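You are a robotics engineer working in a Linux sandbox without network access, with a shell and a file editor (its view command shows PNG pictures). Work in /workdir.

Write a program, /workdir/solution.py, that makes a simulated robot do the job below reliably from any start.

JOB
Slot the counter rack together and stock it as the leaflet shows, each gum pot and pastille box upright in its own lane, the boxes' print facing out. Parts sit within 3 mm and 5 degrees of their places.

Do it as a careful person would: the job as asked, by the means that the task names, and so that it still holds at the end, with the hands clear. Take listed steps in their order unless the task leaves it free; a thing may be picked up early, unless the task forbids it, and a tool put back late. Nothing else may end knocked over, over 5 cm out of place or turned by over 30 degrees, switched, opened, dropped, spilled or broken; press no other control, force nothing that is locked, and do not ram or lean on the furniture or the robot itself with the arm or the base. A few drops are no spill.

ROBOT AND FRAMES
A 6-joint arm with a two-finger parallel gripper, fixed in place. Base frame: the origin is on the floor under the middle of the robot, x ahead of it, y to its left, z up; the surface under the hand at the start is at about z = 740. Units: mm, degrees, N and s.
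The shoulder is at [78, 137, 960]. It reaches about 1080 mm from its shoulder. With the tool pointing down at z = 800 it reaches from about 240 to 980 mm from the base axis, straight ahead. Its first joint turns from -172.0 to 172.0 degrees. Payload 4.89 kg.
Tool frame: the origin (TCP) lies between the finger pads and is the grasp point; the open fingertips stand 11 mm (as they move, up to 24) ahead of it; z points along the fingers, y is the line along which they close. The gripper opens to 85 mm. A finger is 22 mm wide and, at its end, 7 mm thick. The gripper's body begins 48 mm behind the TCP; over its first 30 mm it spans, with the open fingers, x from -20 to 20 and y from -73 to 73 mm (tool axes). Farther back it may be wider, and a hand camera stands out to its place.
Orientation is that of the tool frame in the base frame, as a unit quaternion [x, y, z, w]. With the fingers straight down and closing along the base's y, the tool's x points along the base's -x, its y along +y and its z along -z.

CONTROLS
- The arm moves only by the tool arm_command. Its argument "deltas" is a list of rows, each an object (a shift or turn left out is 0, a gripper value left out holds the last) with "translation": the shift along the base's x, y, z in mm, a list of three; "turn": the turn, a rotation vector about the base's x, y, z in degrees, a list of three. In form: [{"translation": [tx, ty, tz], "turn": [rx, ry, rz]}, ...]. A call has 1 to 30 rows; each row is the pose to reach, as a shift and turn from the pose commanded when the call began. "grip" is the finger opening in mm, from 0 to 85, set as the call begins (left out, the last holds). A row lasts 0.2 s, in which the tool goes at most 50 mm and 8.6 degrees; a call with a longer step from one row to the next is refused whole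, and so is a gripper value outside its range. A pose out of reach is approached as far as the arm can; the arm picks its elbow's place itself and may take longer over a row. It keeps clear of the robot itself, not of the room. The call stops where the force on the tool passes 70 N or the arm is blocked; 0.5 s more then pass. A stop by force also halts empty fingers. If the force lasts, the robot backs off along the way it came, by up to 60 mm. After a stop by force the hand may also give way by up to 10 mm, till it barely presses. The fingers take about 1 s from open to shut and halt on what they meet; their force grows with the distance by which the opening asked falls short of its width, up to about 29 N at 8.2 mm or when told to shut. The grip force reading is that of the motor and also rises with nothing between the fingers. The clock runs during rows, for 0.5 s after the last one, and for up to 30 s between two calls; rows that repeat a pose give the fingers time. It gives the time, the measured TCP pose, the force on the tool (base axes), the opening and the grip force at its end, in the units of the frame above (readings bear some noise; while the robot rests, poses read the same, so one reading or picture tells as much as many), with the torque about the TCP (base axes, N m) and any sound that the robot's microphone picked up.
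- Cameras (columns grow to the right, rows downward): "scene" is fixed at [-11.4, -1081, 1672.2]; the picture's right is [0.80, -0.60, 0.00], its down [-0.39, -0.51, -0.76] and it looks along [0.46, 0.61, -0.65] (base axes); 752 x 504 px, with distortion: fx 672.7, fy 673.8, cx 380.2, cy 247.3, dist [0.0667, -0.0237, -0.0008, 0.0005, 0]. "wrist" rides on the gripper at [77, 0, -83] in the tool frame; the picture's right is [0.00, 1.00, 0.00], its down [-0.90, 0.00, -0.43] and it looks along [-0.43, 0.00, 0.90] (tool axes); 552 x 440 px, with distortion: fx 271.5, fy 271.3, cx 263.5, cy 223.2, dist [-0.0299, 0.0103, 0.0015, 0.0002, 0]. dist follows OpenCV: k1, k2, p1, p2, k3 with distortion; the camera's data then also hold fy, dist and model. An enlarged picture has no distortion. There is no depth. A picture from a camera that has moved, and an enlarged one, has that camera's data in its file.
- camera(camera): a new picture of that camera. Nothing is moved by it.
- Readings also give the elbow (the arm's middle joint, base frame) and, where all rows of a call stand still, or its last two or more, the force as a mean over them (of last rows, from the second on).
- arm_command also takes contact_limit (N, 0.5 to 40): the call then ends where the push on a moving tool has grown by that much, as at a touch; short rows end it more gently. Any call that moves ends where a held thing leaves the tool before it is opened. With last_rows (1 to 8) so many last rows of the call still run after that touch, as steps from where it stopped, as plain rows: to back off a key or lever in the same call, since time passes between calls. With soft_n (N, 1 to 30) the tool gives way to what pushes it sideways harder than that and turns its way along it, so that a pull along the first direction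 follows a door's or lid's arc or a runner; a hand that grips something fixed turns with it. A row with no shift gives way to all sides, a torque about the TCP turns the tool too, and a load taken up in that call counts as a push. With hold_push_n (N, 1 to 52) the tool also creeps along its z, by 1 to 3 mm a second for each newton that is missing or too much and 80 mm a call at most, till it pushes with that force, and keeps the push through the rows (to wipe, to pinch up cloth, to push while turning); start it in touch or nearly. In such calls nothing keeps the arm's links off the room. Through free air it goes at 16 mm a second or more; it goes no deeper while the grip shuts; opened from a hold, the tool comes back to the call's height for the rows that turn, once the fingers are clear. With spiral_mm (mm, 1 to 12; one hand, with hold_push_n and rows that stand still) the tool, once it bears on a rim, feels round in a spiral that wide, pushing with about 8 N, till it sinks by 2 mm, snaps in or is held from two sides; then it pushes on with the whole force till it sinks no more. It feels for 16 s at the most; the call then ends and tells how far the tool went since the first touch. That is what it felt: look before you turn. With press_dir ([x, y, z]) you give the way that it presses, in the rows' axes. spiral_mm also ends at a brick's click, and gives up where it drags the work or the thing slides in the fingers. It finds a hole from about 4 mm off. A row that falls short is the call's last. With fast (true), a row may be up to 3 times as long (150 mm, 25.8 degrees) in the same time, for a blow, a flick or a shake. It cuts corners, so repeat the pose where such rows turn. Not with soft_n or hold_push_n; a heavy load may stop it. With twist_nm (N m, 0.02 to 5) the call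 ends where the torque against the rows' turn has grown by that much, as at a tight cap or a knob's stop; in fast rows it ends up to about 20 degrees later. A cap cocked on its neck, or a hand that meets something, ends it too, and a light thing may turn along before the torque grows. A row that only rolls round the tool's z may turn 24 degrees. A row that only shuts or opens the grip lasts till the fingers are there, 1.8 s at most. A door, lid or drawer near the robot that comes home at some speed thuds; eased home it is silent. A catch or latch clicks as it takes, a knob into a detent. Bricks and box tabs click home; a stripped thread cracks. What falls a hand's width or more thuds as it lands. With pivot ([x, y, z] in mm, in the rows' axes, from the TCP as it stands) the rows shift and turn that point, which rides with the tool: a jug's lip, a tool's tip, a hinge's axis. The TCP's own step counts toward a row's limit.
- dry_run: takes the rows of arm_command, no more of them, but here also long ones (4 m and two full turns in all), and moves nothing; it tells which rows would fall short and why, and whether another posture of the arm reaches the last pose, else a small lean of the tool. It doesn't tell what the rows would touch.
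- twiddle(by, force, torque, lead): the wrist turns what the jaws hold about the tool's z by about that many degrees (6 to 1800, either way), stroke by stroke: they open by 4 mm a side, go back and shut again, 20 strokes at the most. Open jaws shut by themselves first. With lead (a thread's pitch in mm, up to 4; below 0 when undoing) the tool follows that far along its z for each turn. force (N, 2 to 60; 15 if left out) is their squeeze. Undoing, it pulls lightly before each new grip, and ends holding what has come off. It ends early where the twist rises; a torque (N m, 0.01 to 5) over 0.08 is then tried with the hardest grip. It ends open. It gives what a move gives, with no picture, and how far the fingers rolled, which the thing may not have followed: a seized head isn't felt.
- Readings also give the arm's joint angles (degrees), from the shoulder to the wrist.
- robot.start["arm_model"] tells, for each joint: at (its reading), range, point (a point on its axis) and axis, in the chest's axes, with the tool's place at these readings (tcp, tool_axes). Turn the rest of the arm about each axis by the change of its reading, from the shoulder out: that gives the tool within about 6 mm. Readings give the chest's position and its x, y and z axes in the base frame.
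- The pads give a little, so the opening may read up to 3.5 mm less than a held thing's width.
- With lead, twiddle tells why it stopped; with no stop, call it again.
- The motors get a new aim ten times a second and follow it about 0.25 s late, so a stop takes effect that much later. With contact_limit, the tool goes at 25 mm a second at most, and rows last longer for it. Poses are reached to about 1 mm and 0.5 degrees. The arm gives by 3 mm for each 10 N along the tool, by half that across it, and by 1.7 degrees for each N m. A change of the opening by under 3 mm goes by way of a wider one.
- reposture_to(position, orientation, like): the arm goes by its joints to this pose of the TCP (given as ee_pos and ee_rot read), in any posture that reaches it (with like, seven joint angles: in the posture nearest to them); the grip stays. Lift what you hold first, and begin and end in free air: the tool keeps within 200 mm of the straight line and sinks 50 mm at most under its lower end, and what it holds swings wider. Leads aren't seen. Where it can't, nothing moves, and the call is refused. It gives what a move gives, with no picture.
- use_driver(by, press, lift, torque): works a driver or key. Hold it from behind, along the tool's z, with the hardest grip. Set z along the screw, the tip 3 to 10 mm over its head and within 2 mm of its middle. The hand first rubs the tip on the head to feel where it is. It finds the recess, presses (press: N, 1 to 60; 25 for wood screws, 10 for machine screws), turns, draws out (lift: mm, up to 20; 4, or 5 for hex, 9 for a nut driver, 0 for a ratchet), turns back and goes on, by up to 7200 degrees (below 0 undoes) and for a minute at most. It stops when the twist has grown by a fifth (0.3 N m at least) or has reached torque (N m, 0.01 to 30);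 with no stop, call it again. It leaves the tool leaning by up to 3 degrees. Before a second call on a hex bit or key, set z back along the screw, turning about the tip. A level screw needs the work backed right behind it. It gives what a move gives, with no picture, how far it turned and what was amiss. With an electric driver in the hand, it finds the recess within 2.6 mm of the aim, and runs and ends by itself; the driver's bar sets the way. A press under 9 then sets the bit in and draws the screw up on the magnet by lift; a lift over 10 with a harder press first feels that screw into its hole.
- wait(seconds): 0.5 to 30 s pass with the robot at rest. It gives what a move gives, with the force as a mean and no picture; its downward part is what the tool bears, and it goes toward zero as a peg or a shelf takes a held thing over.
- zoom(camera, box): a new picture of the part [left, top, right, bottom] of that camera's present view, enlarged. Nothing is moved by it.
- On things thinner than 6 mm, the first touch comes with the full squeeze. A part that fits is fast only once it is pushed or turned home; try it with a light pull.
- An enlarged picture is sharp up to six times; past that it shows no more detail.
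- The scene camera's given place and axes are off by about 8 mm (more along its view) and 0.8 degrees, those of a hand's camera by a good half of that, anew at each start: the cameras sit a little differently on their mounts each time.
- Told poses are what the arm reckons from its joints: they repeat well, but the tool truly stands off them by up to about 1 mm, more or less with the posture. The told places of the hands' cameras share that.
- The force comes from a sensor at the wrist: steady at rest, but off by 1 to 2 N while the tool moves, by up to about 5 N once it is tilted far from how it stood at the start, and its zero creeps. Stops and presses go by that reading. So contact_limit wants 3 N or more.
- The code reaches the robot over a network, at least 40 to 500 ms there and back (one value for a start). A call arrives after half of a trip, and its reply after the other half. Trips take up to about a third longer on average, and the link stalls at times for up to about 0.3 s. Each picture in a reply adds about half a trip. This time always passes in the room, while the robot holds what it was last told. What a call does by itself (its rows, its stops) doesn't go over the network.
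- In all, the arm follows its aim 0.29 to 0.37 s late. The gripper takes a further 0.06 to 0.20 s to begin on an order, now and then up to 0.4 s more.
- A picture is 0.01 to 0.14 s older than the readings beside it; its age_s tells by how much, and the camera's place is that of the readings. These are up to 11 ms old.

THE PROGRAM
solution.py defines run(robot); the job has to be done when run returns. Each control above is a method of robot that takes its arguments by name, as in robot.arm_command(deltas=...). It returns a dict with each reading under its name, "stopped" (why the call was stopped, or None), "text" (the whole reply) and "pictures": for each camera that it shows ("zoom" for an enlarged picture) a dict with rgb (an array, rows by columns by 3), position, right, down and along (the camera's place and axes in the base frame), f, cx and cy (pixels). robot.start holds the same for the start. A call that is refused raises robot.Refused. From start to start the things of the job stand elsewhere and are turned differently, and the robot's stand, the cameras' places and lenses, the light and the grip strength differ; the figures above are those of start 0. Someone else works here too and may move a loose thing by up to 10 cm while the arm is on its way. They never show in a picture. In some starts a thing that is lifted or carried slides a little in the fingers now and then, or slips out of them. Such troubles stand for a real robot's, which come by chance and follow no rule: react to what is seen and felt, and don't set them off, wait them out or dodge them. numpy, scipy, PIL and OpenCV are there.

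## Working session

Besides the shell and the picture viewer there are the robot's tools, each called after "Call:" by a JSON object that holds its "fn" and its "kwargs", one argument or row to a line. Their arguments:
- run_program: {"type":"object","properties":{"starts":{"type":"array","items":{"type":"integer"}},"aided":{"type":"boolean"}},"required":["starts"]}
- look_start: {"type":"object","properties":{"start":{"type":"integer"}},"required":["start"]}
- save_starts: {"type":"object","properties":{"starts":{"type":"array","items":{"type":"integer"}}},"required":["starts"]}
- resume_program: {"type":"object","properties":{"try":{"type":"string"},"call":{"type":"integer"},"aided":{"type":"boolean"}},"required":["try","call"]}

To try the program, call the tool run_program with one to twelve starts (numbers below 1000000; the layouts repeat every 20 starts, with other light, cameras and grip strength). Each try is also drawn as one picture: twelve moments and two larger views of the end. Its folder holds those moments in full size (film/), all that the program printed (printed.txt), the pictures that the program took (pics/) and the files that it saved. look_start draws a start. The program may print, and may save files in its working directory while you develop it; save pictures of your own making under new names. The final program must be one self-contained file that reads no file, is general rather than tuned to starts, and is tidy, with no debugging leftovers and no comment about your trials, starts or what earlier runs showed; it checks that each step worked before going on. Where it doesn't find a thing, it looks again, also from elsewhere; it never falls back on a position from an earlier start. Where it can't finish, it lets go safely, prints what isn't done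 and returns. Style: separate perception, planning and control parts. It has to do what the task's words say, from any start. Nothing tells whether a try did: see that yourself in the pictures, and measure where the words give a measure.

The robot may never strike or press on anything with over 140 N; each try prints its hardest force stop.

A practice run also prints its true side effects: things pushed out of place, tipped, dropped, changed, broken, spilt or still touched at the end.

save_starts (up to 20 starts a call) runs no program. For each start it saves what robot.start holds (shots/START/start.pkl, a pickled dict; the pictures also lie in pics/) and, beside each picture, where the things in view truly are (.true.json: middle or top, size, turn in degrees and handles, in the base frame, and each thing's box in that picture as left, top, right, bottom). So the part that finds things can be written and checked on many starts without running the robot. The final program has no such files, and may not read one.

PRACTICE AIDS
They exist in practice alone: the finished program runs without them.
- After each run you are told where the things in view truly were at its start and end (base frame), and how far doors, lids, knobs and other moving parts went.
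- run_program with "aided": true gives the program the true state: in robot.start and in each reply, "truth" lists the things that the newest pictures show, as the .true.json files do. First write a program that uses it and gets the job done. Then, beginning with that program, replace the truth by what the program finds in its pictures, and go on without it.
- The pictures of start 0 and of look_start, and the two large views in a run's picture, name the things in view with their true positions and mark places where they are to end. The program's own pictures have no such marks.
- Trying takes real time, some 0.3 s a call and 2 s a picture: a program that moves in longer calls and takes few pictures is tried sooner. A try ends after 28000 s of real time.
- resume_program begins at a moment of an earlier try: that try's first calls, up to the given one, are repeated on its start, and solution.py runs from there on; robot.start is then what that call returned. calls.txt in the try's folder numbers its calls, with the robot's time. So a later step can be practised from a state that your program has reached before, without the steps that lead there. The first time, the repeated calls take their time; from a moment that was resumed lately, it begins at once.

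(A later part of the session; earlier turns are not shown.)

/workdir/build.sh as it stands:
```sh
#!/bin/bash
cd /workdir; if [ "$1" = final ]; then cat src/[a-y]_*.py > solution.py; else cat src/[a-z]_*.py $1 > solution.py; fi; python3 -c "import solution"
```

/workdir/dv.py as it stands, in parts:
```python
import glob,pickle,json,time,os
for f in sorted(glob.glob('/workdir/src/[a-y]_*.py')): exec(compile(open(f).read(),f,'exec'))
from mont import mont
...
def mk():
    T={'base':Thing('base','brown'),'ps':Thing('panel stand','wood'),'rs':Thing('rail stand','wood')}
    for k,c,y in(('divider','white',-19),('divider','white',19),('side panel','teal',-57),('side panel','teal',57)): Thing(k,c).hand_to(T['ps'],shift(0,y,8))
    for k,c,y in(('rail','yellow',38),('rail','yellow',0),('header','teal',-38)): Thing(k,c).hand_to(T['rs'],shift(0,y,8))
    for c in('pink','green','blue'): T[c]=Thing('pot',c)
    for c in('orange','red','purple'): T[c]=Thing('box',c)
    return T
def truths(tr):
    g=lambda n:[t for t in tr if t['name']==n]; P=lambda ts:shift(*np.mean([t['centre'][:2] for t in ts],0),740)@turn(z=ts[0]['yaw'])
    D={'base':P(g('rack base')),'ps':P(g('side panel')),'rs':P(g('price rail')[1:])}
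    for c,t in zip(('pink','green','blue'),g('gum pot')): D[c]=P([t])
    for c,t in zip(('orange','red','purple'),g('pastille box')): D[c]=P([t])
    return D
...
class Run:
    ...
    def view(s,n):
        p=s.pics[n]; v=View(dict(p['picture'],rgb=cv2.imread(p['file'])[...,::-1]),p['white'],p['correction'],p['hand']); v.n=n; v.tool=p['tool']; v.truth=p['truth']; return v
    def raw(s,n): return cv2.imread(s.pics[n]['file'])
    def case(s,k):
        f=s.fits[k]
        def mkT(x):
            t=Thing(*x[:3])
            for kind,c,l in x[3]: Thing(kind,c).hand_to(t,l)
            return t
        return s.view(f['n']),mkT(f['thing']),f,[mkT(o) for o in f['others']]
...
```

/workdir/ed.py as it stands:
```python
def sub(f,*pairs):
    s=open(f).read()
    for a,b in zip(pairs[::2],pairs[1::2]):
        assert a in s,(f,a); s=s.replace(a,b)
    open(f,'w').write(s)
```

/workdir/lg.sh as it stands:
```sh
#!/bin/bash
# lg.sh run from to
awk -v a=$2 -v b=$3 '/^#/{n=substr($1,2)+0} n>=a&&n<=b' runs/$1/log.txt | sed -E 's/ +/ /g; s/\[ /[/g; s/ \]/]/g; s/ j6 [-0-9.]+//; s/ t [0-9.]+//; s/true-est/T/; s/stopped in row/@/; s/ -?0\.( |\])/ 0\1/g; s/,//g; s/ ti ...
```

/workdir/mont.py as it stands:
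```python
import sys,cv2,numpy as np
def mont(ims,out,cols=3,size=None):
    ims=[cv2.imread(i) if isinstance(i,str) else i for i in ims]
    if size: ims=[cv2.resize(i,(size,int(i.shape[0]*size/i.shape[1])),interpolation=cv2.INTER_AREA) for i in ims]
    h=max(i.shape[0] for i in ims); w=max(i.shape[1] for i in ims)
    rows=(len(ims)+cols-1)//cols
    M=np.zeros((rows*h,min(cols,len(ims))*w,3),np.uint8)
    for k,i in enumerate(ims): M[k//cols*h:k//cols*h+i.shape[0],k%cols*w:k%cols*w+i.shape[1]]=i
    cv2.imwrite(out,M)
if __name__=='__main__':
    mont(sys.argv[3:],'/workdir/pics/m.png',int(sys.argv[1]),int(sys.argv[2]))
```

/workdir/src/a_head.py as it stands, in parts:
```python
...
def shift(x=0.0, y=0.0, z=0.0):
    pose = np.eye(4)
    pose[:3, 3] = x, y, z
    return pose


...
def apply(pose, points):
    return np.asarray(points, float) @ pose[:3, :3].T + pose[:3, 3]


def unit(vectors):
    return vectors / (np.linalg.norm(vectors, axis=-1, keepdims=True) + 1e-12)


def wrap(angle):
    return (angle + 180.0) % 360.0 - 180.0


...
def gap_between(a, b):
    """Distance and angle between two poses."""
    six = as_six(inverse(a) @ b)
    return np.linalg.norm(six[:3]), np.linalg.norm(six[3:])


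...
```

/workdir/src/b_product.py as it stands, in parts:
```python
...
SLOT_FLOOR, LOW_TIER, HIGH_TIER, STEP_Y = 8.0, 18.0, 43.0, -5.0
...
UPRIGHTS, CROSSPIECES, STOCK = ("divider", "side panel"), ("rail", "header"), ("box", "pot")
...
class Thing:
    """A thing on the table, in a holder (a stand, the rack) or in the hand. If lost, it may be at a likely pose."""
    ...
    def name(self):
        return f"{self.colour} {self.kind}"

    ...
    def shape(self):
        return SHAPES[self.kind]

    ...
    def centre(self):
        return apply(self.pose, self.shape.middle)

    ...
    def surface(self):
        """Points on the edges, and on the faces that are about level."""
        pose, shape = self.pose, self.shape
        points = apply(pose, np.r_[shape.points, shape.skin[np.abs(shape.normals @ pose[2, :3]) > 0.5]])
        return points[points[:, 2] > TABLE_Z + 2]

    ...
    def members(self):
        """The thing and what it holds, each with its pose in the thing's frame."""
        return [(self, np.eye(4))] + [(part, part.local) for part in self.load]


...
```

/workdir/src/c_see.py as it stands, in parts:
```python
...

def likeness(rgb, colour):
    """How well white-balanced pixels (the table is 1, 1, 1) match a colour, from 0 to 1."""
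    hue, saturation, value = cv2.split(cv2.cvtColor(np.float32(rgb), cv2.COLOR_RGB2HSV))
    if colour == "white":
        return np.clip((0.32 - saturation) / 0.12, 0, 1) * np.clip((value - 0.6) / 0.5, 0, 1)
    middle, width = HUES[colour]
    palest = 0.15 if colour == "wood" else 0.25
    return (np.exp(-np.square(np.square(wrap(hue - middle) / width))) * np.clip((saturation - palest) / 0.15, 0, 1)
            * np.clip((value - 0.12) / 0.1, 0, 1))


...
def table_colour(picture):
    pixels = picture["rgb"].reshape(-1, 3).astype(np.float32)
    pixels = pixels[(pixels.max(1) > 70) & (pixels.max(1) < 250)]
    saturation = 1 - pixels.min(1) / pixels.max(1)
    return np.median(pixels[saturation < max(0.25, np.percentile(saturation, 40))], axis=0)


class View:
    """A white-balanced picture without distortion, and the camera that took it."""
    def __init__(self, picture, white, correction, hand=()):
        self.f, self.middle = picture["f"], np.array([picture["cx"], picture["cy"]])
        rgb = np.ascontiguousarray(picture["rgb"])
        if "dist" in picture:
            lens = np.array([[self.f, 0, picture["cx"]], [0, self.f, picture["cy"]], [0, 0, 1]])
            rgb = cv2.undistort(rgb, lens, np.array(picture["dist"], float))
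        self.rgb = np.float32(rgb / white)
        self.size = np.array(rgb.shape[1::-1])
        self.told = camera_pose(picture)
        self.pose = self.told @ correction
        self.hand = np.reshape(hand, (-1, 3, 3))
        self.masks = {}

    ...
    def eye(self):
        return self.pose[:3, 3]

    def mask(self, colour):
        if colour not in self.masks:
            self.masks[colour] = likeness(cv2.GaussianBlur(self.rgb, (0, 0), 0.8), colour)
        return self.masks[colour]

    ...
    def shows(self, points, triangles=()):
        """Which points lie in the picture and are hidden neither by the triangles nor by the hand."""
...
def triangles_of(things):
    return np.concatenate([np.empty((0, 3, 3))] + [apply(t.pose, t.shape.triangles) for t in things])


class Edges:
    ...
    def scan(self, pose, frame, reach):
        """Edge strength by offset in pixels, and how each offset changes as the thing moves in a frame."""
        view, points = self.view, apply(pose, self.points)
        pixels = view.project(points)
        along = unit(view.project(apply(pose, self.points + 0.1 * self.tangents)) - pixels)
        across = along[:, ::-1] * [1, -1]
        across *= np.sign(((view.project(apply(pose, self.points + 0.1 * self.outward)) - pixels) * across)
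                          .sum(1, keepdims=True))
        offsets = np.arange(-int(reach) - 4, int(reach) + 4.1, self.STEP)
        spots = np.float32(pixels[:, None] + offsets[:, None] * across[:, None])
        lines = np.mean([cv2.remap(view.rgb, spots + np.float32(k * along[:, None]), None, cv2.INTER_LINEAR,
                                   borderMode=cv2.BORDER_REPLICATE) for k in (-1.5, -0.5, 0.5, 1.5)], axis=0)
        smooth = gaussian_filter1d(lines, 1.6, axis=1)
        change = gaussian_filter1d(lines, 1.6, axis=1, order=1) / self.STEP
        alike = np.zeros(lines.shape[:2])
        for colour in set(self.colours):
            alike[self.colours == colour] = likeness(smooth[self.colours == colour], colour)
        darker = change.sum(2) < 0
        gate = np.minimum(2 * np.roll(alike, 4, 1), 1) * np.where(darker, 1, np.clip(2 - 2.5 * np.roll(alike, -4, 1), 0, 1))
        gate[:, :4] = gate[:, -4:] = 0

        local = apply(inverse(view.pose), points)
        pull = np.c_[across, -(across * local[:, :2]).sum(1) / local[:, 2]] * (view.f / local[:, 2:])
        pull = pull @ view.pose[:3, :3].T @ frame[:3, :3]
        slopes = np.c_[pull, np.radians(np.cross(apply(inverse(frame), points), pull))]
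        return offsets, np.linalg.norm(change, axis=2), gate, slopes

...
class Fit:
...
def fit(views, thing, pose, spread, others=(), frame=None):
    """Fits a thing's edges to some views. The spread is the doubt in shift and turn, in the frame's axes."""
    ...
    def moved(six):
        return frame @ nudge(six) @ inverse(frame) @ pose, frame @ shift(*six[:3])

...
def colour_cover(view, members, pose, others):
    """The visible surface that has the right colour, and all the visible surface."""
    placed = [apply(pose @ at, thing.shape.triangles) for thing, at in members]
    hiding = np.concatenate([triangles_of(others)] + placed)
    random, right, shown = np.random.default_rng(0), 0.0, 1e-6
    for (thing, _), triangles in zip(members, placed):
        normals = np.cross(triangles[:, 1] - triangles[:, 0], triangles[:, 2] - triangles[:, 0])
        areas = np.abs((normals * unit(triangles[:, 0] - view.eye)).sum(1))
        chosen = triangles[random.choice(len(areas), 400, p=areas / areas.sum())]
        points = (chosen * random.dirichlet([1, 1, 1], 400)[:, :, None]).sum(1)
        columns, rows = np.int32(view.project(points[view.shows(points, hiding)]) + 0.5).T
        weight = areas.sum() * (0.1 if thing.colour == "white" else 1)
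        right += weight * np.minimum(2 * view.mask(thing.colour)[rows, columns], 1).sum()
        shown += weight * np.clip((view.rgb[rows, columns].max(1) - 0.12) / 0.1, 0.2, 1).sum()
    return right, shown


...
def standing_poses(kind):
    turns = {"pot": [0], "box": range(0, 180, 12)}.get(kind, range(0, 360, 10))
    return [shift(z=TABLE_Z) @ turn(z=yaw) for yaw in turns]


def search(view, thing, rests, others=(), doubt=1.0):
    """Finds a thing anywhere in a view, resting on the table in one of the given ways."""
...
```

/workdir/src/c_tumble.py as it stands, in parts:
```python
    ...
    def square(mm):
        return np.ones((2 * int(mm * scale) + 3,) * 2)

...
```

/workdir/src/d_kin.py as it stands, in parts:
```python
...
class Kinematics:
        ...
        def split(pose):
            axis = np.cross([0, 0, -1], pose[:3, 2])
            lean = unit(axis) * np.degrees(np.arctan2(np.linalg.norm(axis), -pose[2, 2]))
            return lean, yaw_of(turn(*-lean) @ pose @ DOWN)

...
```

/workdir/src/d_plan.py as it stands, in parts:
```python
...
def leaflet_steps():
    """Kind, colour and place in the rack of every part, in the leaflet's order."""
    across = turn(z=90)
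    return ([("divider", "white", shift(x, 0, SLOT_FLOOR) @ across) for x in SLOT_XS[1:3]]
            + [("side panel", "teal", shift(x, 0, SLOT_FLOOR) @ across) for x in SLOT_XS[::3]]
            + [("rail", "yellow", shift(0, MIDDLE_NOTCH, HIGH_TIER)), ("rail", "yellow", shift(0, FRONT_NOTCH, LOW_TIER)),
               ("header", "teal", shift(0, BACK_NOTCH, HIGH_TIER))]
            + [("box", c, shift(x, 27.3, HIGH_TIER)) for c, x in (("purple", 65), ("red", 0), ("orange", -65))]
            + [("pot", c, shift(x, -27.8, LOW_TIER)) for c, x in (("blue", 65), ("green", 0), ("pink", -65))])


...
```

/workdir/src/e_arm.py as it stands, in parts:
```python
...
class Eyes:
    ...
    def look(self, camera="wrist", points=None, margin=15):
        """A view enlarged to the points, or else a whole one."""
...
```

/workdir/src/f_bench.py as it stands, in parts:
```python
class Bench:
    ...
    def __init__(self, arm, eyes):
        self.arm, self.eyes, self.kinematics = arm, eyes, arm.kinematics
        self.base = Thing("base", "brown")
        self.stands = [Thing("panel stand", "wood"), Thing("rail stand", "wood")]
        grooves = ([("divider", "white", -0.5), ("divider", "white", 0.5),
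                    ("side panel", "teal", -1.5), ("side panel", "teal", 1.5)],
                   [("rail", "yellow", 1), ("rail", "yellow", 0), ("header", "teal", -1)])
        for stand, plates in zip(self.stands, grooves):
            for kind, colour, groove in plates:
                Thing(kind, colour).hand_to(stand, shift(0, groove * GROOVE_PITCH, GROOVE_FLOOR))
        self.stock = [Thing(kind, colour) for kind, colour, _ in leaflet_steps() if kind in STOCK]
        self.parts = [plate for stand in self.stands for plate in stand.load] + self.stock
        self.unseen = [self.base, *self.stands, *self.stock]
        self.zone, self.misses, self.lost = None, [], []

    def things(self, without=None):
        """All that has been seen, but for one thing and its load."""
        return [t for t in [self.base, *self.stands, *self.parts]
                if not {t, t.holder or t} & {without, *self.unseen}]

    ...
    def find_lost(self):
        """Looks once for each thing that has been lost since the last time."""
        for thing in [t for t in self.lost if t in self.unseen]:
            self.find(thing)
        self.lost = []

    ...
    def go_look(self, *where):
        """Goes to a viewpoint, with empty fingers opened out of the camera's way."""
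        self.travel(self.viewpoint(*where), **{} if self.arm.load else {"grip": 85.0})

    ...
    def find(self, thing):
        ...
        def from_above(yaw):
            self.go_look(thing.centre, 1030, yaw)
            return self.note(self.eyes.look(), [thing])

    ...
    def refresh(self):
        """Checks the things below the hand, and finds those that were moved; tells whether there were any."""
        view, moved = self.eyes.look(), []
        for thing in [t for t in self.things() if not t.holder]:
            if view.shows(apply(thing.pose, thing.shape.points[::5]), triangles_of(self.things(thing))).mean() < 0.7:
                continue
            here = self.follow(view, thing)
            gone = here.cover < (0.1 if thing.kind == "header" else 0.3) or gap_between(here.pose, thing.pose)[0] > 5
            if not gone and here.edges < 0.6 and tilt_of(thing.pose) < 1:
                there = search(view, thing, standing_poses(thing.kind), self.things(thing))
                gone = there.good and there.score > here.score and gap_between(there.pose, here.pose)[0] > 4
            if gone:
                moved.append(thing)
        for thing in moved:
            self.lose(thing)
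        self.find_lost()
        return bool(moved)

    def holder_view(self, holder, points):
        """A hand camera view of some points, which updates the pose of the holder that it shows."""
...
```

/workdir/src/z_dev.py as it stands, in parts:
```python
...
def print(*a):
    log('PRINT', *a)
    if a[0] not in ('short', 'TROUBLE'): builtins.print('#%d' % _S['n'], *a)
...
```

View /workdir/pics/m.png

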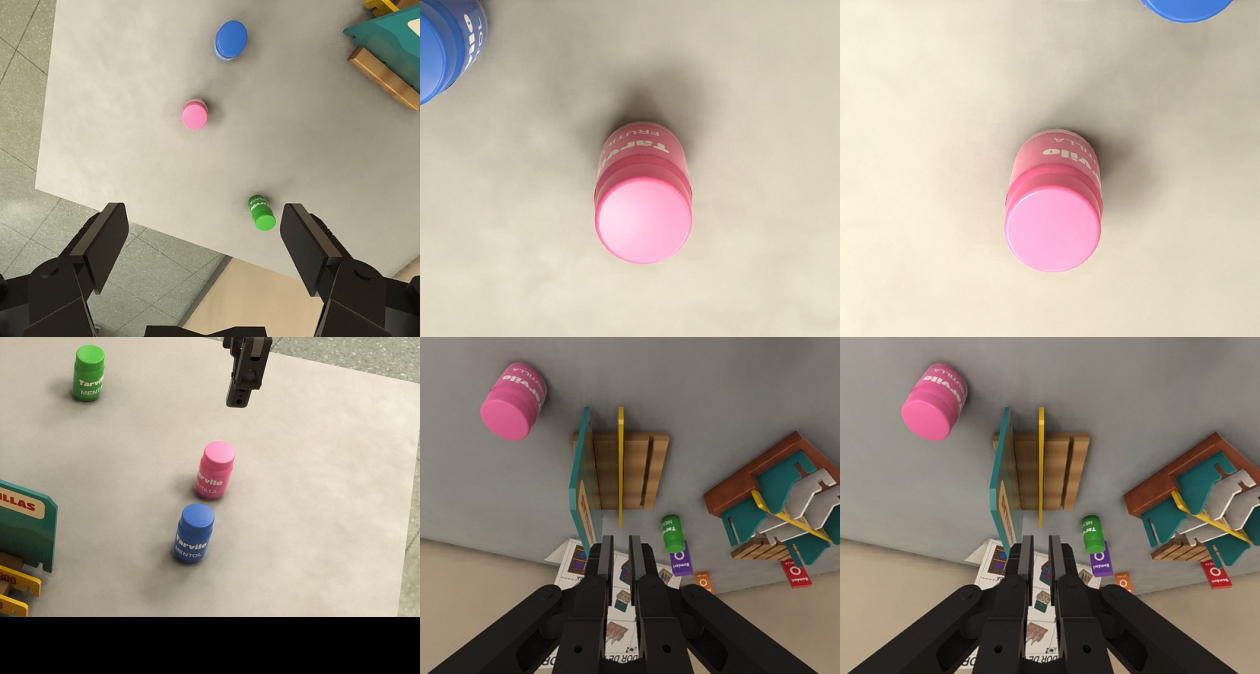

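```bash
cd /workdir && cat t18.py; cat t21.py; cat > t23.py <<'E'
from dv import *
out=[]
for d in sorted(glob.glob('runs/03*')):
    try: R=Run(d[5:])
    except Exception: continue
    p=R.pics[2]; out.append((d[-3:],p['white'].astype(int).tolist()))
print(sorted(out,key=lambda o:-max(o[1]))[:30])
R=Run('035_start148'); im=R.raw(63)[...,::-1]; v=R.view(63)
for y in (200,230,270,300,330): print(im[y,280], cv2.cvtColor(v.rgb[y:y+1,280:281],cv2.COLOR_RGB2HSV))
w=[]
for d in glob.glob('shots/*'):
    s=pickle.load(open(d+'/start.pkl','rb')); w.append((d[6:],table_colour(s['pictures']['wrist']).max(),table_colour(s['pictures']['scene']).max()))
print(np.sort([x[1] for x in w]).astype(int),np.sort([x[2] for x in w]).astype(int))
E
python3 t23.py
```

```text
from dv import *
from multiprocessing import Pool
def one(i):
    s=pickle.load(open(f'shots/{i}/start.pkl','rb')); D=truths(json.load(open(f'shots/{i%20}/pics/000_scene.true.json'))['things']); out=[]
    for cam in ('scene','wrist'):
        p=s['pictures'][cam]; w=table_colour(p); v=View(p,w,np.eye(4))
        h,sa,val=cv2.split(cv2.cvtColor(cv2.GaussianBlur(v.rgb,(0,0),.8),cv2.COLOR_RGB2HSV))
        for n,t in mk().items():
            t.pose=D[n]
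            px=v.project(t.corners)
            if cam=='wrist' and (not v.frames(t.corners).all() or px[:,1].max()>290): continue
            f=search(v,t,standing_poses(t.kind),doubt=8); e=as_six(inverse(D[n])@f.pose); a=e[5] if t.kind!='pot' else 0
            if t.kind=='box': a=wrap(2*a)/2
            ok=np.hypot(*e[:2])<(70 if cam=='scene' else 25) and abs(a)<8 and f.good
            t.pose=f.pose if ok else D[n]; H={}
            for col in {m.colour for m,_ in t.members()}-{'white'}:
                m=cv2.erode(v.paint(v.blank(),triangles_of([x for x,_ in t.members() if x.colour==col]),1),np.ones((3,3)))>0
                m&=(val>.25)&(sa>.25)&(np.abs(wrap(h-HUES[col][0]))<(25 if col not in('wood','yellow') else 8))
                if m.sum()>30: H[col]=np.r_[np.percentile(wrap(h[m]-HUES[col][0]),[15,50,85]),np.median(sa[m]),np.median(val[m])]
            out.append((i,cam,n,ok,f.edges,f.cover,H,w))
    return out
if __name__=='__main__':
    A=sum(Pool(2).map(one,list(range(20))+list(range(100,140))),[]); pickle.dump(A,open('t18.pkl','wb'))
    for a in A:
        if not a[3] or a[5]<.5: print(a[:4],'e%.2f c%.2f'%a[4:6],a[6],a[7])
    for cam in('scene','wrist'):
        for col in HUES:
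            X=np.array([a[6][col] for a in A if a[1]==cam and col in a[6] and a[3]])
            if len(X): print(cam,col,HUES[col],len(X),'p15 min %.1f'%X[:,0].min(),'med',np.percentile(X[:,1],[0,50,100]),'p85 max %.1f'%X[:,2].max(),'sat',np.percentile(X[:,3],[0,50,100]),'val',np.percentile(X[:,4],[0,50,100]))
# survey searches of earlier runs, again with the present code
from dv import *
from multiprocessing import Pool
def one(name):
    R=Run(name); out=[]
    for k,f in enumerate(R.fits):
        if 'spread' in f or not 0<f['n']<24 or f['thing'][0]=='base' or not 730<f['result'][2,3]<750: continue
        v,t,f,o=R.case(k)
        if not v.truth or v.eye[2]>1400: continue
        c=apply(f['result'],t.shape.middle)
        if min(np.linalg.norm(c-x['centre']) for x in v.truth)>6 or v.shows(apply(f['result'],t.shape.vertices)).mean()<=.7: continue
        g=search(v,t,standing_poses(t.kind),o); out.append((name,k,t.name,g.good and gap_between(g.pose,f['result'])[0]<3,g.edges,g.cover))
    return out
if __name__=='__main__':
    names={}
    for n in sorted(os.listdir('runs')):
        if int(n[:3])>=17: names.setdefault(n.split('start')[1],n)
    A=sum(Pool(2).map(one,list(names.values())),[]); print(len(A))
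    for a in A:
        if not a[3] or a[5]<.5: print(a[:4],'e%.2f c%.2f'%a[4:])
[('104', [172, 162, 141]), ('148', [152, 143, 122]), ('155', [152, 144, 129]), ('159', [152, 140, 122]), ('150', [142, 150, 145]), ('121', [149, 145, 128]), ('158', [145, 144, 130]), ('102', [139, 134, 124]), ('140', [139, 132, 122]), ('157', [128, 137, 128]), ('123', [135, 132, 121]), ('123', [135, 132, 121]), ('144', [131, 132, 116]), ('129', [130, 124, 118]), ('131', [126, 119, 104]), ('156', [124, 118, 109]), ('133', [122, 117, 110]), ('101', [120, 120, 111]), ('132', [120, 114, 102]), ('147', [117, 114, 107]), ('125', [115, 112, 106]), ('125', [115, 112, 106]), ('125', [115, 112, 106]), ('126', [115, 114, 103]), ('107', [114, 108, 102]), ('143', [111, 109, 101]), ('122', [100, 97, 91]), ('154', [97, 92, 82])]
[209 187 167] [[[305.48   0.05   1.38]]]
[197  95 110] [[[337.46   0.49   1.3 ]]]
[255 176 216] [[[289.68   0.3    1.77]]]
[255 177 218] [[[288.06   0.31   1.79]]]
[255 182 221] [[[285.09   0.3    1.81]]]
[100 100 105 105 108 109 110 110 111 111 112 113 114 115 115 116 118 119 120 120 120 120 122 122 123 125 125 125 126 128 128 130 130 132 132 134 134 135 137 139 140 141 141 143 143 143 148 149 149
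 150 153 154 154 157 157 159 162 164 165 172] [ 90 102 104 110 118 124 125 125 126 128 128 128 128 128 129 130 131 131 132 133 133 134 135 135 136 136 136 137 139 139 139 139 140 140 140 140 142 143 143 146 146 147 147 148 149 150 151 153 155
 156 157 157 157 157 159 160 164 164 165 169]
```

```bash
cd /workdir && cp -r src src_bak_035 && python3 - <<'E'
from ed import sub
sub('src/c_see.py','''def likeness(rgb, colour):
    """How well white-balanced pixels (the table is 1, 1, 1) match a colour, from 0 to 1."""
''','''def likeness(rgb, colour, ceiling):
    """How well white-balanced pixels (the table is 1, 1, 1) match a colour, from 0 to 1.

    A channel at the sensor's ceiling may truly be brighter, so such a pixel stands for a range of hues.
    """
''','''    palest = 0.15 if colour == "wood" else 0.25
    return (np.exp(-np.square(np.square(wrap(hue - middle) / width))) * np.clip((saturation - palest) / 0.15, 0, 1)
''','''    burnt = np.clip((rgb / ceiling - 0.94) / 0.04, 0, 1)
    swing = wrap(cv2.cvtColor(np.float32(rgb * (1 + burnt / 2)), cv2.COLOR_RGB2HSV)[..., 0] - hue)
    miss = wrap(middle - hue)
    miss -= np.clip(miss, np.minimum(swing, 0), np.maximum(swing, 0))
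    palest = 0.15 if colour == "wood" else 0.25 - 0.08 * burnt.max(-1)
    return (np.exp(-np.square(np.square(miss / width))) * np.clip((saturation - palest) / 0.15, 0, 1)
''','''        self.rgb = np.float32(rgb / white)
''','''        self.rgb, self.ceiling = np.float32(rgb / white), np.float32(255 / white)
''','(0, 0), 0.8), colour)','(0, 0), 0.8), colour, self.ceiling)','self.colours == colour], colour)','self.colours == colour], colour, view.ceiling)')
E
grep -n "likeness" src/*.py; cat src/z_dev.py
```

```text
src/c_see.py:10:def likeness(rgb, colour, ceiling):
src/c_see.py:63:            self.masks[colour] = likeness(cv2.GaussianBlur(self.rgb, (0, 0), 0.8), colour, self.ceiling)
src/c_see.py:165:            alike[self.colours == colour] = likeness(smooth[self.colours == colour], colour, view.ceiling)


# ---- dev logging
import sys, pickle, traceback, time, builtins, zlib
np.set_printoptions(suppress=True, precision=2, linewidth=220)
_LOG = []; _PICS = []; _FITS = []; _S = {'n': 0, 'truth': None}
def log(*a): _LOG.append(' '.join(str(x) for x in a))
def print(*a):
    log('PRINT', *a)
    if a[0] not in ('short', 'TROUBLE'): builtins.print('#%d' % _S['n'], *a)
class _Robot:
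    def __init__(s, r): s.r = r; s.start = r.start; s.Refused = r.Refused; s.seen = {}
    def __getattr__(s, name):
        def call(**kw):
            r = getattr(s.r, name)(**kw); _S['n'] += 1
            if name == 'zoom':
                p = dict(r['pictures']['zoom']); r['pictures']['zoom']['n'] = _S['n']; log('#%d zoom' % _S['n'], kw['camera'], kw['box'])
            else:
                extra = [l for l in r['text'].split('\n') if l.split(':')[0] not in ('clock', 'ee_pos', 'ee_rot', 'ft_force', 'ft_torque', 'grip_width', 'finger_force', 'joint angles', 'elbow', 'chest position', 'chest axes', "joints allow a turn about the tool's z of", 'stops so far')]
                log('#%d' % _S['n'], name[:3], len(kw.get('deltas', ())), {k[:4]: round(v, 1) if np.isscalar(v) else v for k, v in kw.items() if k != 'deltas'} or '', 't', r['clock'], r['ee_pos'], 'F', r['ft_force'], 'w', r['grip_width'], r['finger_force'], 'j6', r['joint angles'][-1], '; '.join(e.replace('the force on the tool changed by as much as was asked', 'TOUCH').split('; the commanded')[0][:150] for e in extra))
            if 'truth' in r: _S['truth'] = r['truth']
            return r
        return call
_NAMES = {'base': 'rack base', 'divider': 'lane divider', 'side panel': 'side panel', 'rail': 'price rail', 'header': 'header board', 'box': 'pastille box', 'pot': 'gum pot', 'panel stand': 'grooved stand', 'rail stand': 'grooved stand'}
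def _terr(thing, pose):
    c = apply(pose, thing.shape.middle); ts = [t for t in _S['truth'] or () if t['name'] == _NAMES[thing.kind]]
    if not ts: return ''
    t = min(ts, key=lambda t: np.linalg.norm(c - t['centre']))
    return 'true-est %s yaw %.1f tilt %s/%.1f' % (np.round(pose[:3, :3].T @ (t['centre'] - c), 1), wrap(4 * (t['yaw'] - yaw_of(pose))) / 4, t['tilt'], tilt_of(pose))
_vinit = View.__init__
def _vi(self, picture, white, correction, hand=()):
    _vinit(self, picture, white, correction, hand); self.n = picture.get('n', 0)
    _PICS.append(dict(n=self.n, picture={k: v for k, v in picture.items() if k != 'rgb'}, white=white, correction=correction, hand=np.float32(hand), truth=_S['truth'], tool=_S['arm'].pose, opening=_S['arm'].opening))
View.__init__ = _vi
_ainit = Arm.__init__
def _ai(self, robot): _ainit(self, robot); _S['arm'] = self
Arm.__init__ = _ai
_fit = fit; _search = search
def _snap(t): return (t.kind, t.colour, t.pose, [(p.kind, p.colour, p.local) for p in t.load])
def fit(views, thing, pose, spread, others=(), frame=None, **kw):
    f = _fit(views, thing, pose, spread, others, frame, **kw); view = views[0]
    if not _S.get('quiet'):
        F = pose if frame is None else frame
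        _FITS.append(dict(n=view.n, ns=[v.n for v in views], thing=_snap(thing), pose=pose, spread=spread, others=[_snap(t) for t in others], frame=frame, kw=kw, result=f.pose))
        log('    fit%d' % (len(_FITS) - 1), sys._getframe(1).f_code.co_name, thing.name, as_six(inverse(F) @ f.pose @ inverse(pose) @ F), 'e%.2f c%.2f' % (f.edges, f.cover), _terr(thing, f.pose))
    return f
def search(view, thing, rests, others=(), *a, **kw):
    q = _S.get('quiet'); _S['quiet'] = True; f = _search(view, thing, rests, others, *a, **kw); _S['quiet'] = q
    _FITS.append(dict(n=view.n, thing=_snap(thing), pose=f.pose, others=[_snap(t) for t in others], result=f.pose))
    if f.edges: log('    search%d' % (len(_FITS) - 1), thing.name, f.pose[:3, 3].round(), 'e%.2f c%.2f' % (f.edges, f.cover), _terr(thing, f.pose))
    return f
def _wrap(owner, name, quiet=False, show=None):
    if not (hasattr(owner, name) if owner else name in globals()): return
    g = getattr(owner, name) if owner else globals()[name]
    def w(*a, **kw):
        if not show: log('>>', name, *[x.thing.name if isinstance(x, Move) else x.name for x in a if isinstance(x, (Thing, Move))][:1])
        q = _S.get('quiet'); _S['quiet'] = quiet or q
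        try: r = g(*a, **kw)
        except Trouble as e:
            if not getattr(e, 'told', 0): e.told = 1; print('TROUBLE', name, e)
            raise
        finally: _S['quiet'] = q
        if show: log('  =', name, show(r))
        return r
    setattr(owner, name, w) if owner else globals().__setitem__(name, w)
_wrap(Bench, 'calibrate', True); _wrap(Bench, 'find'); _wrap(Bench, 'inspect'); _wrap(None, 'tumbled_fit', True, show=lambda f: (f.pose[:3, 3], round(tilt_of(f.pose)), 'e%.2f c%.2f' % (f.edges, f.cover))); _wrap(None, 'resemblance', show=lambda r: round(r, 2)); _wrap(Bench, 'refresh', show=lambda r: r and 'NOTE moved')
for _n in [n for n in vars(Handler) if n[0] != '_' and n not in ('tool_for', 'release', 'carry_out', 'lift', 'approach') and callable(vars(Handler)[n])]: _wrap(Handler, _n)
_wrap(None, 'mount_correction', show=lambda r: (as_six(r[0]), r[1][:3, 3], round(r[2], 2)))
_co = Handler.carry_out
def _carry(self, m):
    log('  = MOVE', m.thing.name, 'tilt %.0f>%.0f' % (tilt_of(m.source), tilt_of(m.target)), m.holder and m.holder.kind, 'lean %.0f>%.0f w%.0f' % (180 - tilt_of(m.source @ m.grasp.tool), 180 - tilt_of(m.target @ m.grasp.tool), m.grasp.width), m.thing.centre.round(), m.target[:3, 3].round()); _co(self, m)
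Handler.carry_out = _carry
_run = run
def run(robot):
    t0 = time.process_time()
    try: _run(_Robot(robot))
    except Exception: log(traceback.format_exc()); print(traceback.format_exc()[-100:])
    finally:
        log('cpu', time.process_time() - t0)
        open('log.txt', 'w').write('\n'.join(_LOG) + '\n'); pickle.dump(dict(pics=_PICS, fits=_FITS), open('log.pkl', 'wb'))
```

```bash
cd /workdir && sed -i "s#glob.glob('/workdir/src/\[a-y\]_\*.py')#glob.glob('/workdir/'+os.environ.get('SRC','src')+'/[a-y]_*.py')#" dv.py && cat > t24.py <<'E'
# every thing in every survey picture, with a gain: t24.py GAIN PREFIX...
from dv import *
import sys,collections
from multiprocessing import Pool
G=float(sys.argv[1])
def gview(R,n):
    p=R.pics[n]; return View(dict(p['picture'],rgb=np.uint8(np.clip(R.raw(n)[...,::-1]*G,0,255))),p['white']*G,p['correction'],p['hand'])
def one(name):
    R=Run(name); out=[]; i=int(name.split('start')[1]); D=truths(json.load(open(f'shots/{i%20}/pics/000_scene.true.json'))['things'])
    ns=sorted({f['n'] for f in R.fits if 'spread' not in f and 10<f['n']<26 and f['n']<min(g['n'] for g in R.fits if 'spread' in g)})
    for n in ns:
        v=gview(R,n)
        if v.eye[2]>1400: continue
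        T=mk()
        for k,t in T.items(): t.pose=D[k]
        for k,t in T.items():
            g=search(v,t,standing_poses(t.kind)); d=np.linalg.norm((g.pose-D[k])[:2,3])
            acc=g.good and v.shows(apply(g.pose,t.shape.vertices)).mean()>.7
            vis=v.shows(t.corners,triangles_of([m for o in T.values() if o is not t for m,_ in o.members()])).mean()>.9
            if acc and d>6: out.append(('FALSE',name[-3:],n,k,round(d),round(g.edges,2),round(g.cover,2)))
            elif vis: out.append(('ok' if acc else 'miss',name[-3:],n,k,round(d),round(g.edges,2),round(g.cover,2)))
    return out
if __name__=='__main__':
    A=sum(Pool(2).map(one,[n for n in sorted(os.listdir('runs')) if n.startswith(tuple(sys.argv[2:]))],1),[])
    print(collections.Counter(a[0] for a in A)); print(*[' '.join(map(str,a)) for a in A if a[0]!='ok'],sep=' | ')
E
time python3 t24.py 1 034 035; python3 t24.py 1.35 034 035;  SRC=src_bak_035 python3 t24.py 1.35 034 035
```

```text
Counter({'ok': 216, 'FALSE': 1, 'miss': 1})
FALSE 143 16 base 66 0.6 0.69 | miss 156 14 rs 1 0.92 0.86
Counter({'ok': 213, 'miss': 4, 'FALSE': 2})
FALSE 143 16 base 66 0.6 0.69 | FALSE 148 19 base 11 0.73 0.88 | miss 148 21 pink 0 0.0 0.0 | miss 148 23 pink 0 0.0 0.0 | miss 148 25 pink 0 0.0 0.0 | miss 156 14 rs 1 0.92 0.86
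Counter({'ok': 204, 'miss': 13, 'FALSE': 2})
miss 129 16 pink 6 0.4 0.46 | miss 133 18 pink 3 0.29 0.52 | miss 140 16 pink 0 0.0 0.0 | FALSE 143 16 base 66 0.6 0.69 | miss 144 12 pink 0 0.0 0.0 | miss 148 19 orange 0 0.0 0.0 | miss 148 21 pink 0 0.0 0.0 | miss 148 23 pink 0 0.0 0.0 | miss 148 25 pink 0 0.0 0.0 | FALSE 150 14 pink 26 0.51 0.65 | miss 155 14 orange 0 0.0 0.0 | miss 155 16 pink 0 0.0 0.0 | miss 156 14 rs 1 0.92 0.86 | miss 159 12 orange 0 0.0 0.0 | miss 159 14 orange 0 0.0 0.0
real	1m18.616s
user	2m31.735s
sys	0m1.177s
```

```bash
cd /workdir && python3 - <<'E'
from ed import sub
sub('src/c_see.py','''        right += weight * np.minimum(2 * view.mask(thing.colour)[rows, columns], 1).sum()
        shown += weight * np.clip((view.rgb[rows, columns].max(1) - 0.12) / 0.1, 0.2, 1).sum()
''','''        alike, pixels = np.minimum(2 * view.mask(thing.colour)[rows, columns], 1), view.rgb[rows, columns]
        legible = (pixels.max(1) - 0.12) / 0.1 * (np.median(pixels / view.ceiling, axis=1) < 0.96)
        right += weight * alike.sum()
        shown += weight * np.clip(np.maximum(legible, alike), 0.2, 1).sum()
''','''that has the right colour, and all the visible surface."""''','''that has the right colour, and all of it that is neither too dark nor too bright to tell."""''')
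sub('src/f_bench.py','''            self.go_look(thing.centre, 1030, yaw)
''','''            self.go_look(thing.centre, 1030, yaw, 70 if yaw and thing.kind in STOCK else -20)
''')
E
cat > t25.py <<'E'
# pre-grasp fits of stock: bias in the tool frame, and what a gain does
from t24 import *
def one(name):
    R=Run(name); out=[]
    for k,f in enumerate(R.fits):
        if 'spread' not in f or f['thing'][0] not in STOCK or len(f['ns'])>1: continue
        v,t,f,o=R.case(k)
        if np.linalg.norm(v.tool[:3,3]-t.centre)>110 or f['spread'][5]!=4: continue
        g=fit([gview(R,f['n'])],t,f['pose'],f['spread'],o,f['frame']); c=apply(g.pose,t.shape.middle)
        tr=min(v.truth,key=lambda x:np.linalg.norm(c-x['centre'])); a=unit((v.eye-c)*(1,1,0)); e=tr['centre']-c
        out.append((t.kind,t.colour,name[-3:],k,e@a,e@np.cross((0,0,1),a),g.edges,g.cover))
    return out
if __name__=='__main__':
    A=sum(Pool(2).map(one,[n for n in sorted(os.listdir('runs')) if n.startswith(tuple(sys.argv[2:]))],1),[])
    for k in STOCK:
        X=np.array([a[4:] for a in A if a[0]==k and abs(a[4])+abs(a[5])<6]); print(k,len(X),X.mean(0),X.std(0),X.min(0))
    print([a[1:4]+tuple(np.round(a[4:],2).tolist()) for a in A if a[6]<.55 or a[7]<.5 or abs(a[4])+abs(a[5])>2.5])
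E
python3 t25.py 1 034 035; python3 t25.py 1.3 034 035; python3 t24.py 1.15 035_start148
```

```text
box 58 [0.17 0.2  0.96 0.92] [0.55 0.45 0.09 0.07] [-0.97 -1.18  0.66  0.63]
pot 63 [0.38 0.21 0.84 0.93] [0.78 0.48 0.07 0.04] [-2.28 -1.31  0.59  0.79]
[('green', '131', 211, 2.39, 0.21, 0.8, 0.92), ('blue', '147', 231, -2.28, 0.75, 0.88, 0.9), ('green', '155', 193, 42.97, 72.68, 0.0, 0.0), ('pink', '157', 204, -55.91, -23.43, 0.13, 0.16), ('blue', '158', 189, -43.31, -37.94, 0.05, 0.08), ('blue', '159', 185, 54.34, 14.78, 0.02, 0.02)]
box 58 [0.17 0.2  0.96 0.93] [0.55 0.45 0.08 0.07] [-0.97 -1.18  0.66  0.63]
pot 63 [0.37 0.22 0.84 0.93] [0.78 0.51 0.06 0.04] [-2.28 -1.32  0.6   0.82]
[('green', '131', 211, 2.39, 0.21, 0.8, 0.92), ('blue', '147', 231, -2.28, 0.75, 0.88, 0.9), ('green', '155', 193, 42.97, 72.68, 0.0, 0.0), ('pink', '157', 204, -50.92, -21.04, 0.11, 0.25), ('blue', '158', 189, -43.31, -37.94, 0.06, 0.08), ('blue', '159', 185, 54.34, 14.77, 0.02, 0.02)]
Counter({'ok': 17})
```

```bash
cd /workdir && python3 - <<'E'
from ed import sub
sub('src/d_plan.py','shift(x, -27.8, LOW_TIER)','shift(x, -27.3, LOW_TIER)')
E
cat > t26.py <<'E'
# refresh fits: apparent shift against distance
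from dv import *
rows=[]
for n in sorted(os.listdir('runs')):
    if n[:3] not in('034','035'): continue
    R=Run(n)
    for k,f in enumerate(R.fits):
        if 'spread' not in f or len(f['ns'])>1: continue
        p=R.pics[f['n']]['picture']
        if p['f']>330 or p['position'][2]>1400: continue
        t=Thing(*f['thing'][:3]); d=np.linalg.norm(t.centre-p['position']); h=p['position'][2]-t.centre[2]
        rows.append((d,d*d/h,gap_between(f['result'],t.pose)[0],n[-3:],k,t.name))
X=np.array([r[:3] for r in rows])
for a in range(0,900,100):
    m=(X[:,0]>a)&(X[:,0]<a+100)
    if m.any(): print(a,m.sum(),np.percentile(X[m,2],[50,90,99,100]))
print([(int(r[0]),round(float(r[2]),1))+r[3:] for r in rows if r[2]>3.5 and r[0]<500])
E
python3 t26.py; ./lg.sh 035_start147 162 183 150 | grep -v "^#.* zoom"
```

```text
0 1 [0.38 0.38 0.38 0.38]
100 197 [0.35 1.15 2.38 3.27]
200 754 [0.49 1.01 1.85 1.98]
300 813 [0.53 1.06 1.7  6.43]
400 245 [0.84 1.69 2.7  3.2 ]
500 49 [0.72 2.03 2.53 2.55]
600 7 [1.55 3.15 4.14 4.25]
700 1 [1.05 1.05 1.05 1.05]
800 9 [6.26 6.62 6.87 6.9 ]
[(322, 6.4, '147', 102, 'green pot')]
 = tumbled_fit (array([635.19 -291.24 743.22]) 92 'e0.81 c0.85')
>> push
#163 arm 30 {'grip': 1.0} [593.7 -414.0 935.5] F [0.6 0.8 0.1] w 0.0 26.0 
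#164 arm 2 {'grip': 1.0} [594.0 -417.6 932.4] F [0.0 0.9 -0.3] w 0.0 26.2 
 fit97 refit brown base [0.76 0.21 0.13 0.07 -0.03 0] e0.86 c0.92 T [1.4 0.1 -0.8] yaw 0.2
 fit98 refit wood rail stand [0.31 0.13 0.04 0.09 0 -0.07] e0.79 c0.67 T [0. -0.5 0] yaw 0.1
 fit99 refit wood rail stand [0.32 0.13 0.05 0.09 0 -0.07] e0.79 c0.67 T [0. -0.5 0] yaw 0.1
 fit100 follow yellow rail [0.23 0.38 0 0. 0 0.03] e0.96 c0.89 T [1.1 -0.5 -0.5] yaw -0.3 tilt 90/90.0
 fit101 follow blue pot [0.62 0.13 0 0. 0 -0.39] e0.68 c0.88 T [0.1 -1.6 -0.3] yaw 8.4
 fit102 follow green pot [6.21 -1.68 0 0. 0 -1.35] e0.51 c0.88 T [1.3 -1.8 -0.2] yaw 0.5
 fit103 follow pink pot [0.95 -0.04 0 0. 0 -3.72] e0.69 c0.87 T [0.7 -0.6 -0.2] yaw 14.4
>> find green pot
#166 arm 24 {'grip': 85.0} [692.3 -228.8 1080.2] F [0.1 0.1 -0.3] w 85.1 0.1 
#169 arm 13 {'grip': 85.0} [702.7 -182.3 974.7] F [-0.2 0.0 0.0] w 85.1 0.0 
#171 arm 12 {'grip': 85.0} [647.6 -200.3 975.0] F [0.6 0.1 -0.5] w 85.1 0.2 
#173 arm 13 {'grip': 85.0} [656.5 -257.4 975.0] F [0.3 0.7 -0.4] w 85.1 0.0 
 = tumbled_fit (array([683.19 -219.71 741.11]) 2 'e0.80 c0.81')
 = refresh NOTE moved
PRINT TROUBLE push things were moved
>> push
#176 arm 10 {'grip': 1.0} [587.3 -416.1 932.6] F [0.1 0.6 0.0] w 0.0 28.6 
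 fit104 follow yellow rail [0.22 -0.03 0 0. 0 -0.06] e0.97 c0.91 T [0.7 -0.5 -0.4] yaw -0.3 tilt 90/90.0
 fit105 follow green pot [0.09 -0.31 0 0. 0 0.78] e0.68 c0.87 T [-0.8 -0.8 -0.3] yaw 31.4
 fit106 follow pink pot [0.98 -0.24 0 0. 0 0.07] e0.92 c0.89 T [0.7 -0.4 -0.3] yaw 10.6
 = refresh False
#178 arm 30 {'cont': 4} [587.3 -415.9 790.6] F [-0.3 0.2 -0.3] w 0.0 29.0 
#179 arm 6 {'cont': 4} [587.4 -416.1 765.7] F [-0.1 0.4 0.5] w 0.0 29.0 
#180 arm 30 {'cont': 4} [624.1 -278.0 766.0] F [-0.1 -0.4 -0.5] w 0.0 28.7 
#181 arm 23 {'cont': 4} [652.7 -172.5 765.3] F [0.4 -0.7 -0.1] w 0.0 28.2 
#182 arm 6 [651.4 -175.5 825.8] F [0.0 0.1 -0.5] w 0.0 29.4 
>> find yellow rail
#183 arm 12 {'grip': 85.0} [706.1 -49.8 1079.7] F [0.0 0.1 -0.5] w 84.8 0.1 
```

```bash
cd /workdir && python3 - <<'E'
from ed import sub
sub('src/f_bench.py','''        view, moved = self.eyes.look(), []
        for thing in [t for t in self.things() if not t.holder]:
            if view.shows(apply(thing.pose, thing.shape.points[::5]), triangles_of(self.things(thing))).mean() < 0.7:
                continue
''','''        view, moved = self.eyes.look(), {}
        for thing in [t for t in self.things() if not t.holder and t not in self.confirmed]:
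            shown = view.shows(apply(thing.pose, thing.shape.points[::5]), triangles_of(self.things(thing)))
            if shown.mean() < 0.7 or np.linalg.norm(thing.centre - view.eye) > 550:
                continue
''','''                moved.append(thing)
''','''                moved[thing] = thing.centre
''','''        self.find_lost()
        return bool(moved)
''','''        self.find_lost()
        self.confirmed = [thing for thing, was in moved.items() if np.linalg.norm(thing.centre - was) < 3]
        return bool(moved)
''','self.zone, self.misses, self.lost = None, [], []','self.zone, self.misses, self.lost, self.confirmed = None, [], [], []')
E
./build.sh; cat drops.py pick2.py t15.py; timeout 560 python3 t15.py 2>&1 | cut -c1-170
```

```text
# dev hook: lets chosen parts fall in transit, once each
import random
_DROP = {}
_put = Handler.put
def _dput(self, move):
    b, arm = self.bench, self.arm; k = b.parts.index(move.thing)
    if not _DROP: _DROP['rnd'] = random.Random(int(b.base.centre[0] * 100)); _DROP['todo'] = PICK(_DROP['rnd'])
    if k in _DROP['todo'] and move.holder is b.base:
        rnd = _DROP['rnd']; _DROP['todo'].remove(k)
        top = b.kinematics.leaned(shift(z=b.safe_height() - arm.aim[2, 3]) @ arm.aim)
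        way = (b.base.centre - move.thing.centre) * (1, 1, 0) * rnd.choice([0.0, 0.05, 0.15, 0.3, 0.45, 0.6])
        arm.move(top, shift(*way) @ top @ turn(rnd.uniform(-6, 6), rnd.uniform(-8, 8)))
        log('NOTE test drop'); load, arm.load = arm.load, []; arm.grip(min(85, arm.opening + 20)); arm.load = load
        raise Dropped('test drop')
    _put(self, move)
Handler.put = _dput
_install = install
def install(bench, handler, part, place):
    if bench.parts.index(part) in ONLY:
        try: _install(bench, handler, part, place)
        except Trouble as e: print('GAVE UP', e)
ONLY = (0, 3, 4)
def PICK(rnd): return [0, 3, 4]
from dc import *
from t4 import world,chain,Pool
C=list(dropcases(['020','021'])); P=pickle.load(open('t11.pkl','rb'))
def one(i):
    R,c=C[i]; K,T,parts,allt=world(int(R.dir.split('start')[1])); Z=Zone(np.concatenate([t.corners for t in allt]),K.shoulder)
    t=mkT(c['thing']); o=[mkT(x) for x in c['others']]; t.pose=P[i]; t0=time.time()
    place=next(p for k,col,p in leaflet_steps() if (k,col)==(t.kind,t.colour))
    return '%d t%d '%(i,c['true']['tilt'])+' '.join(chain(t,o+[t],place,K,Z))+' %.0fs'%(time.time()-t0)
if __name__=='__main__': print('\n'.join(Pool(2).map(one,[int(a) for a in sys.argv[1:]] or list(P),1)))
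0 t90 b20/20>T90w46 b38/52>T0w46 b0/0 2s
1 t90 p0/0>T90w40 p45/45>T0w40 p0/0 7s
2 t90 b0/0>T90w46 b38/52>T0w46 b0/0 1s
4 t90 b0/0>T90w32 b38/52>T0w32 b0/0 1s
5 t0 p2/0 2s
6 t41 d52/38>P90w27 d45/45>P0w5 d0/0 3s
7 t0 r0/0>R0w5 r0/0 0s
8 t90 b0/0>T90w46 b0/0>T90w46 b38/52>T0w46 b0/0 3s
9 t90 p10/1>T90w40 p38/52>T0w40 p0/0 6s
10 t90 b0/0>T90w46 b38/52>T0w46 b0/0 2s
11 t90 b0/0>T90w46 b0/0>T90w46 b38/52>T0w46 b0/0 3s
12 t0 p2/0 1s
13 t68 PUSH[191.  19.] d-- 5s
14 t104 r45/34>P90w28 r52/38>R0w5 r0/0 2s
15 t0 d0/0>P0w5 d0/0 0s
16 t90 r45/45>R90w28 r52/38>R0w5 r0/0 3s
17 t64 b0/0>T0w46 b0/0>T0w46 PUSH[-109.  -25.] b0/0>T0w46 s-- 10s
18 t77 h-- 0s
19 t78 d38/44>P90w36 d52/38>T0w5 d0/0 5s
20 t0 r0/0>R0w5 r0/0 0s
21 t92 s38/47>P90w44 s45/45>P0w5 s0/0 7s
22 t0 h0/0>R0w5 h0/0 0s
23 t41 PUSH[-152.   -3.] d53/38>T0w5 d0/0 3s
24 t0 r0/0>R0w5 r0/0 1s
25 t0 s0/0>P0w5 s0/0 0s
26 t102 h-- 0s
27 t90 d45/45>P90w36 d38/52>P0w5 d0/0 4s
28 t90 r52/38>P90w28 r52/38>R0w5 r0/0 4s
29 t96 s45/47>P90w44 s45/45>P0w5 s0/0 4s
30 t5 h6/0>P0w5 h0/0 0s
31 t61 PUSH[52.  0.] PUSH[166.  45.] d-- 17s
32 t0 r0/0>R0w5 r0/0 0s
33 t103 h-- 0s
```

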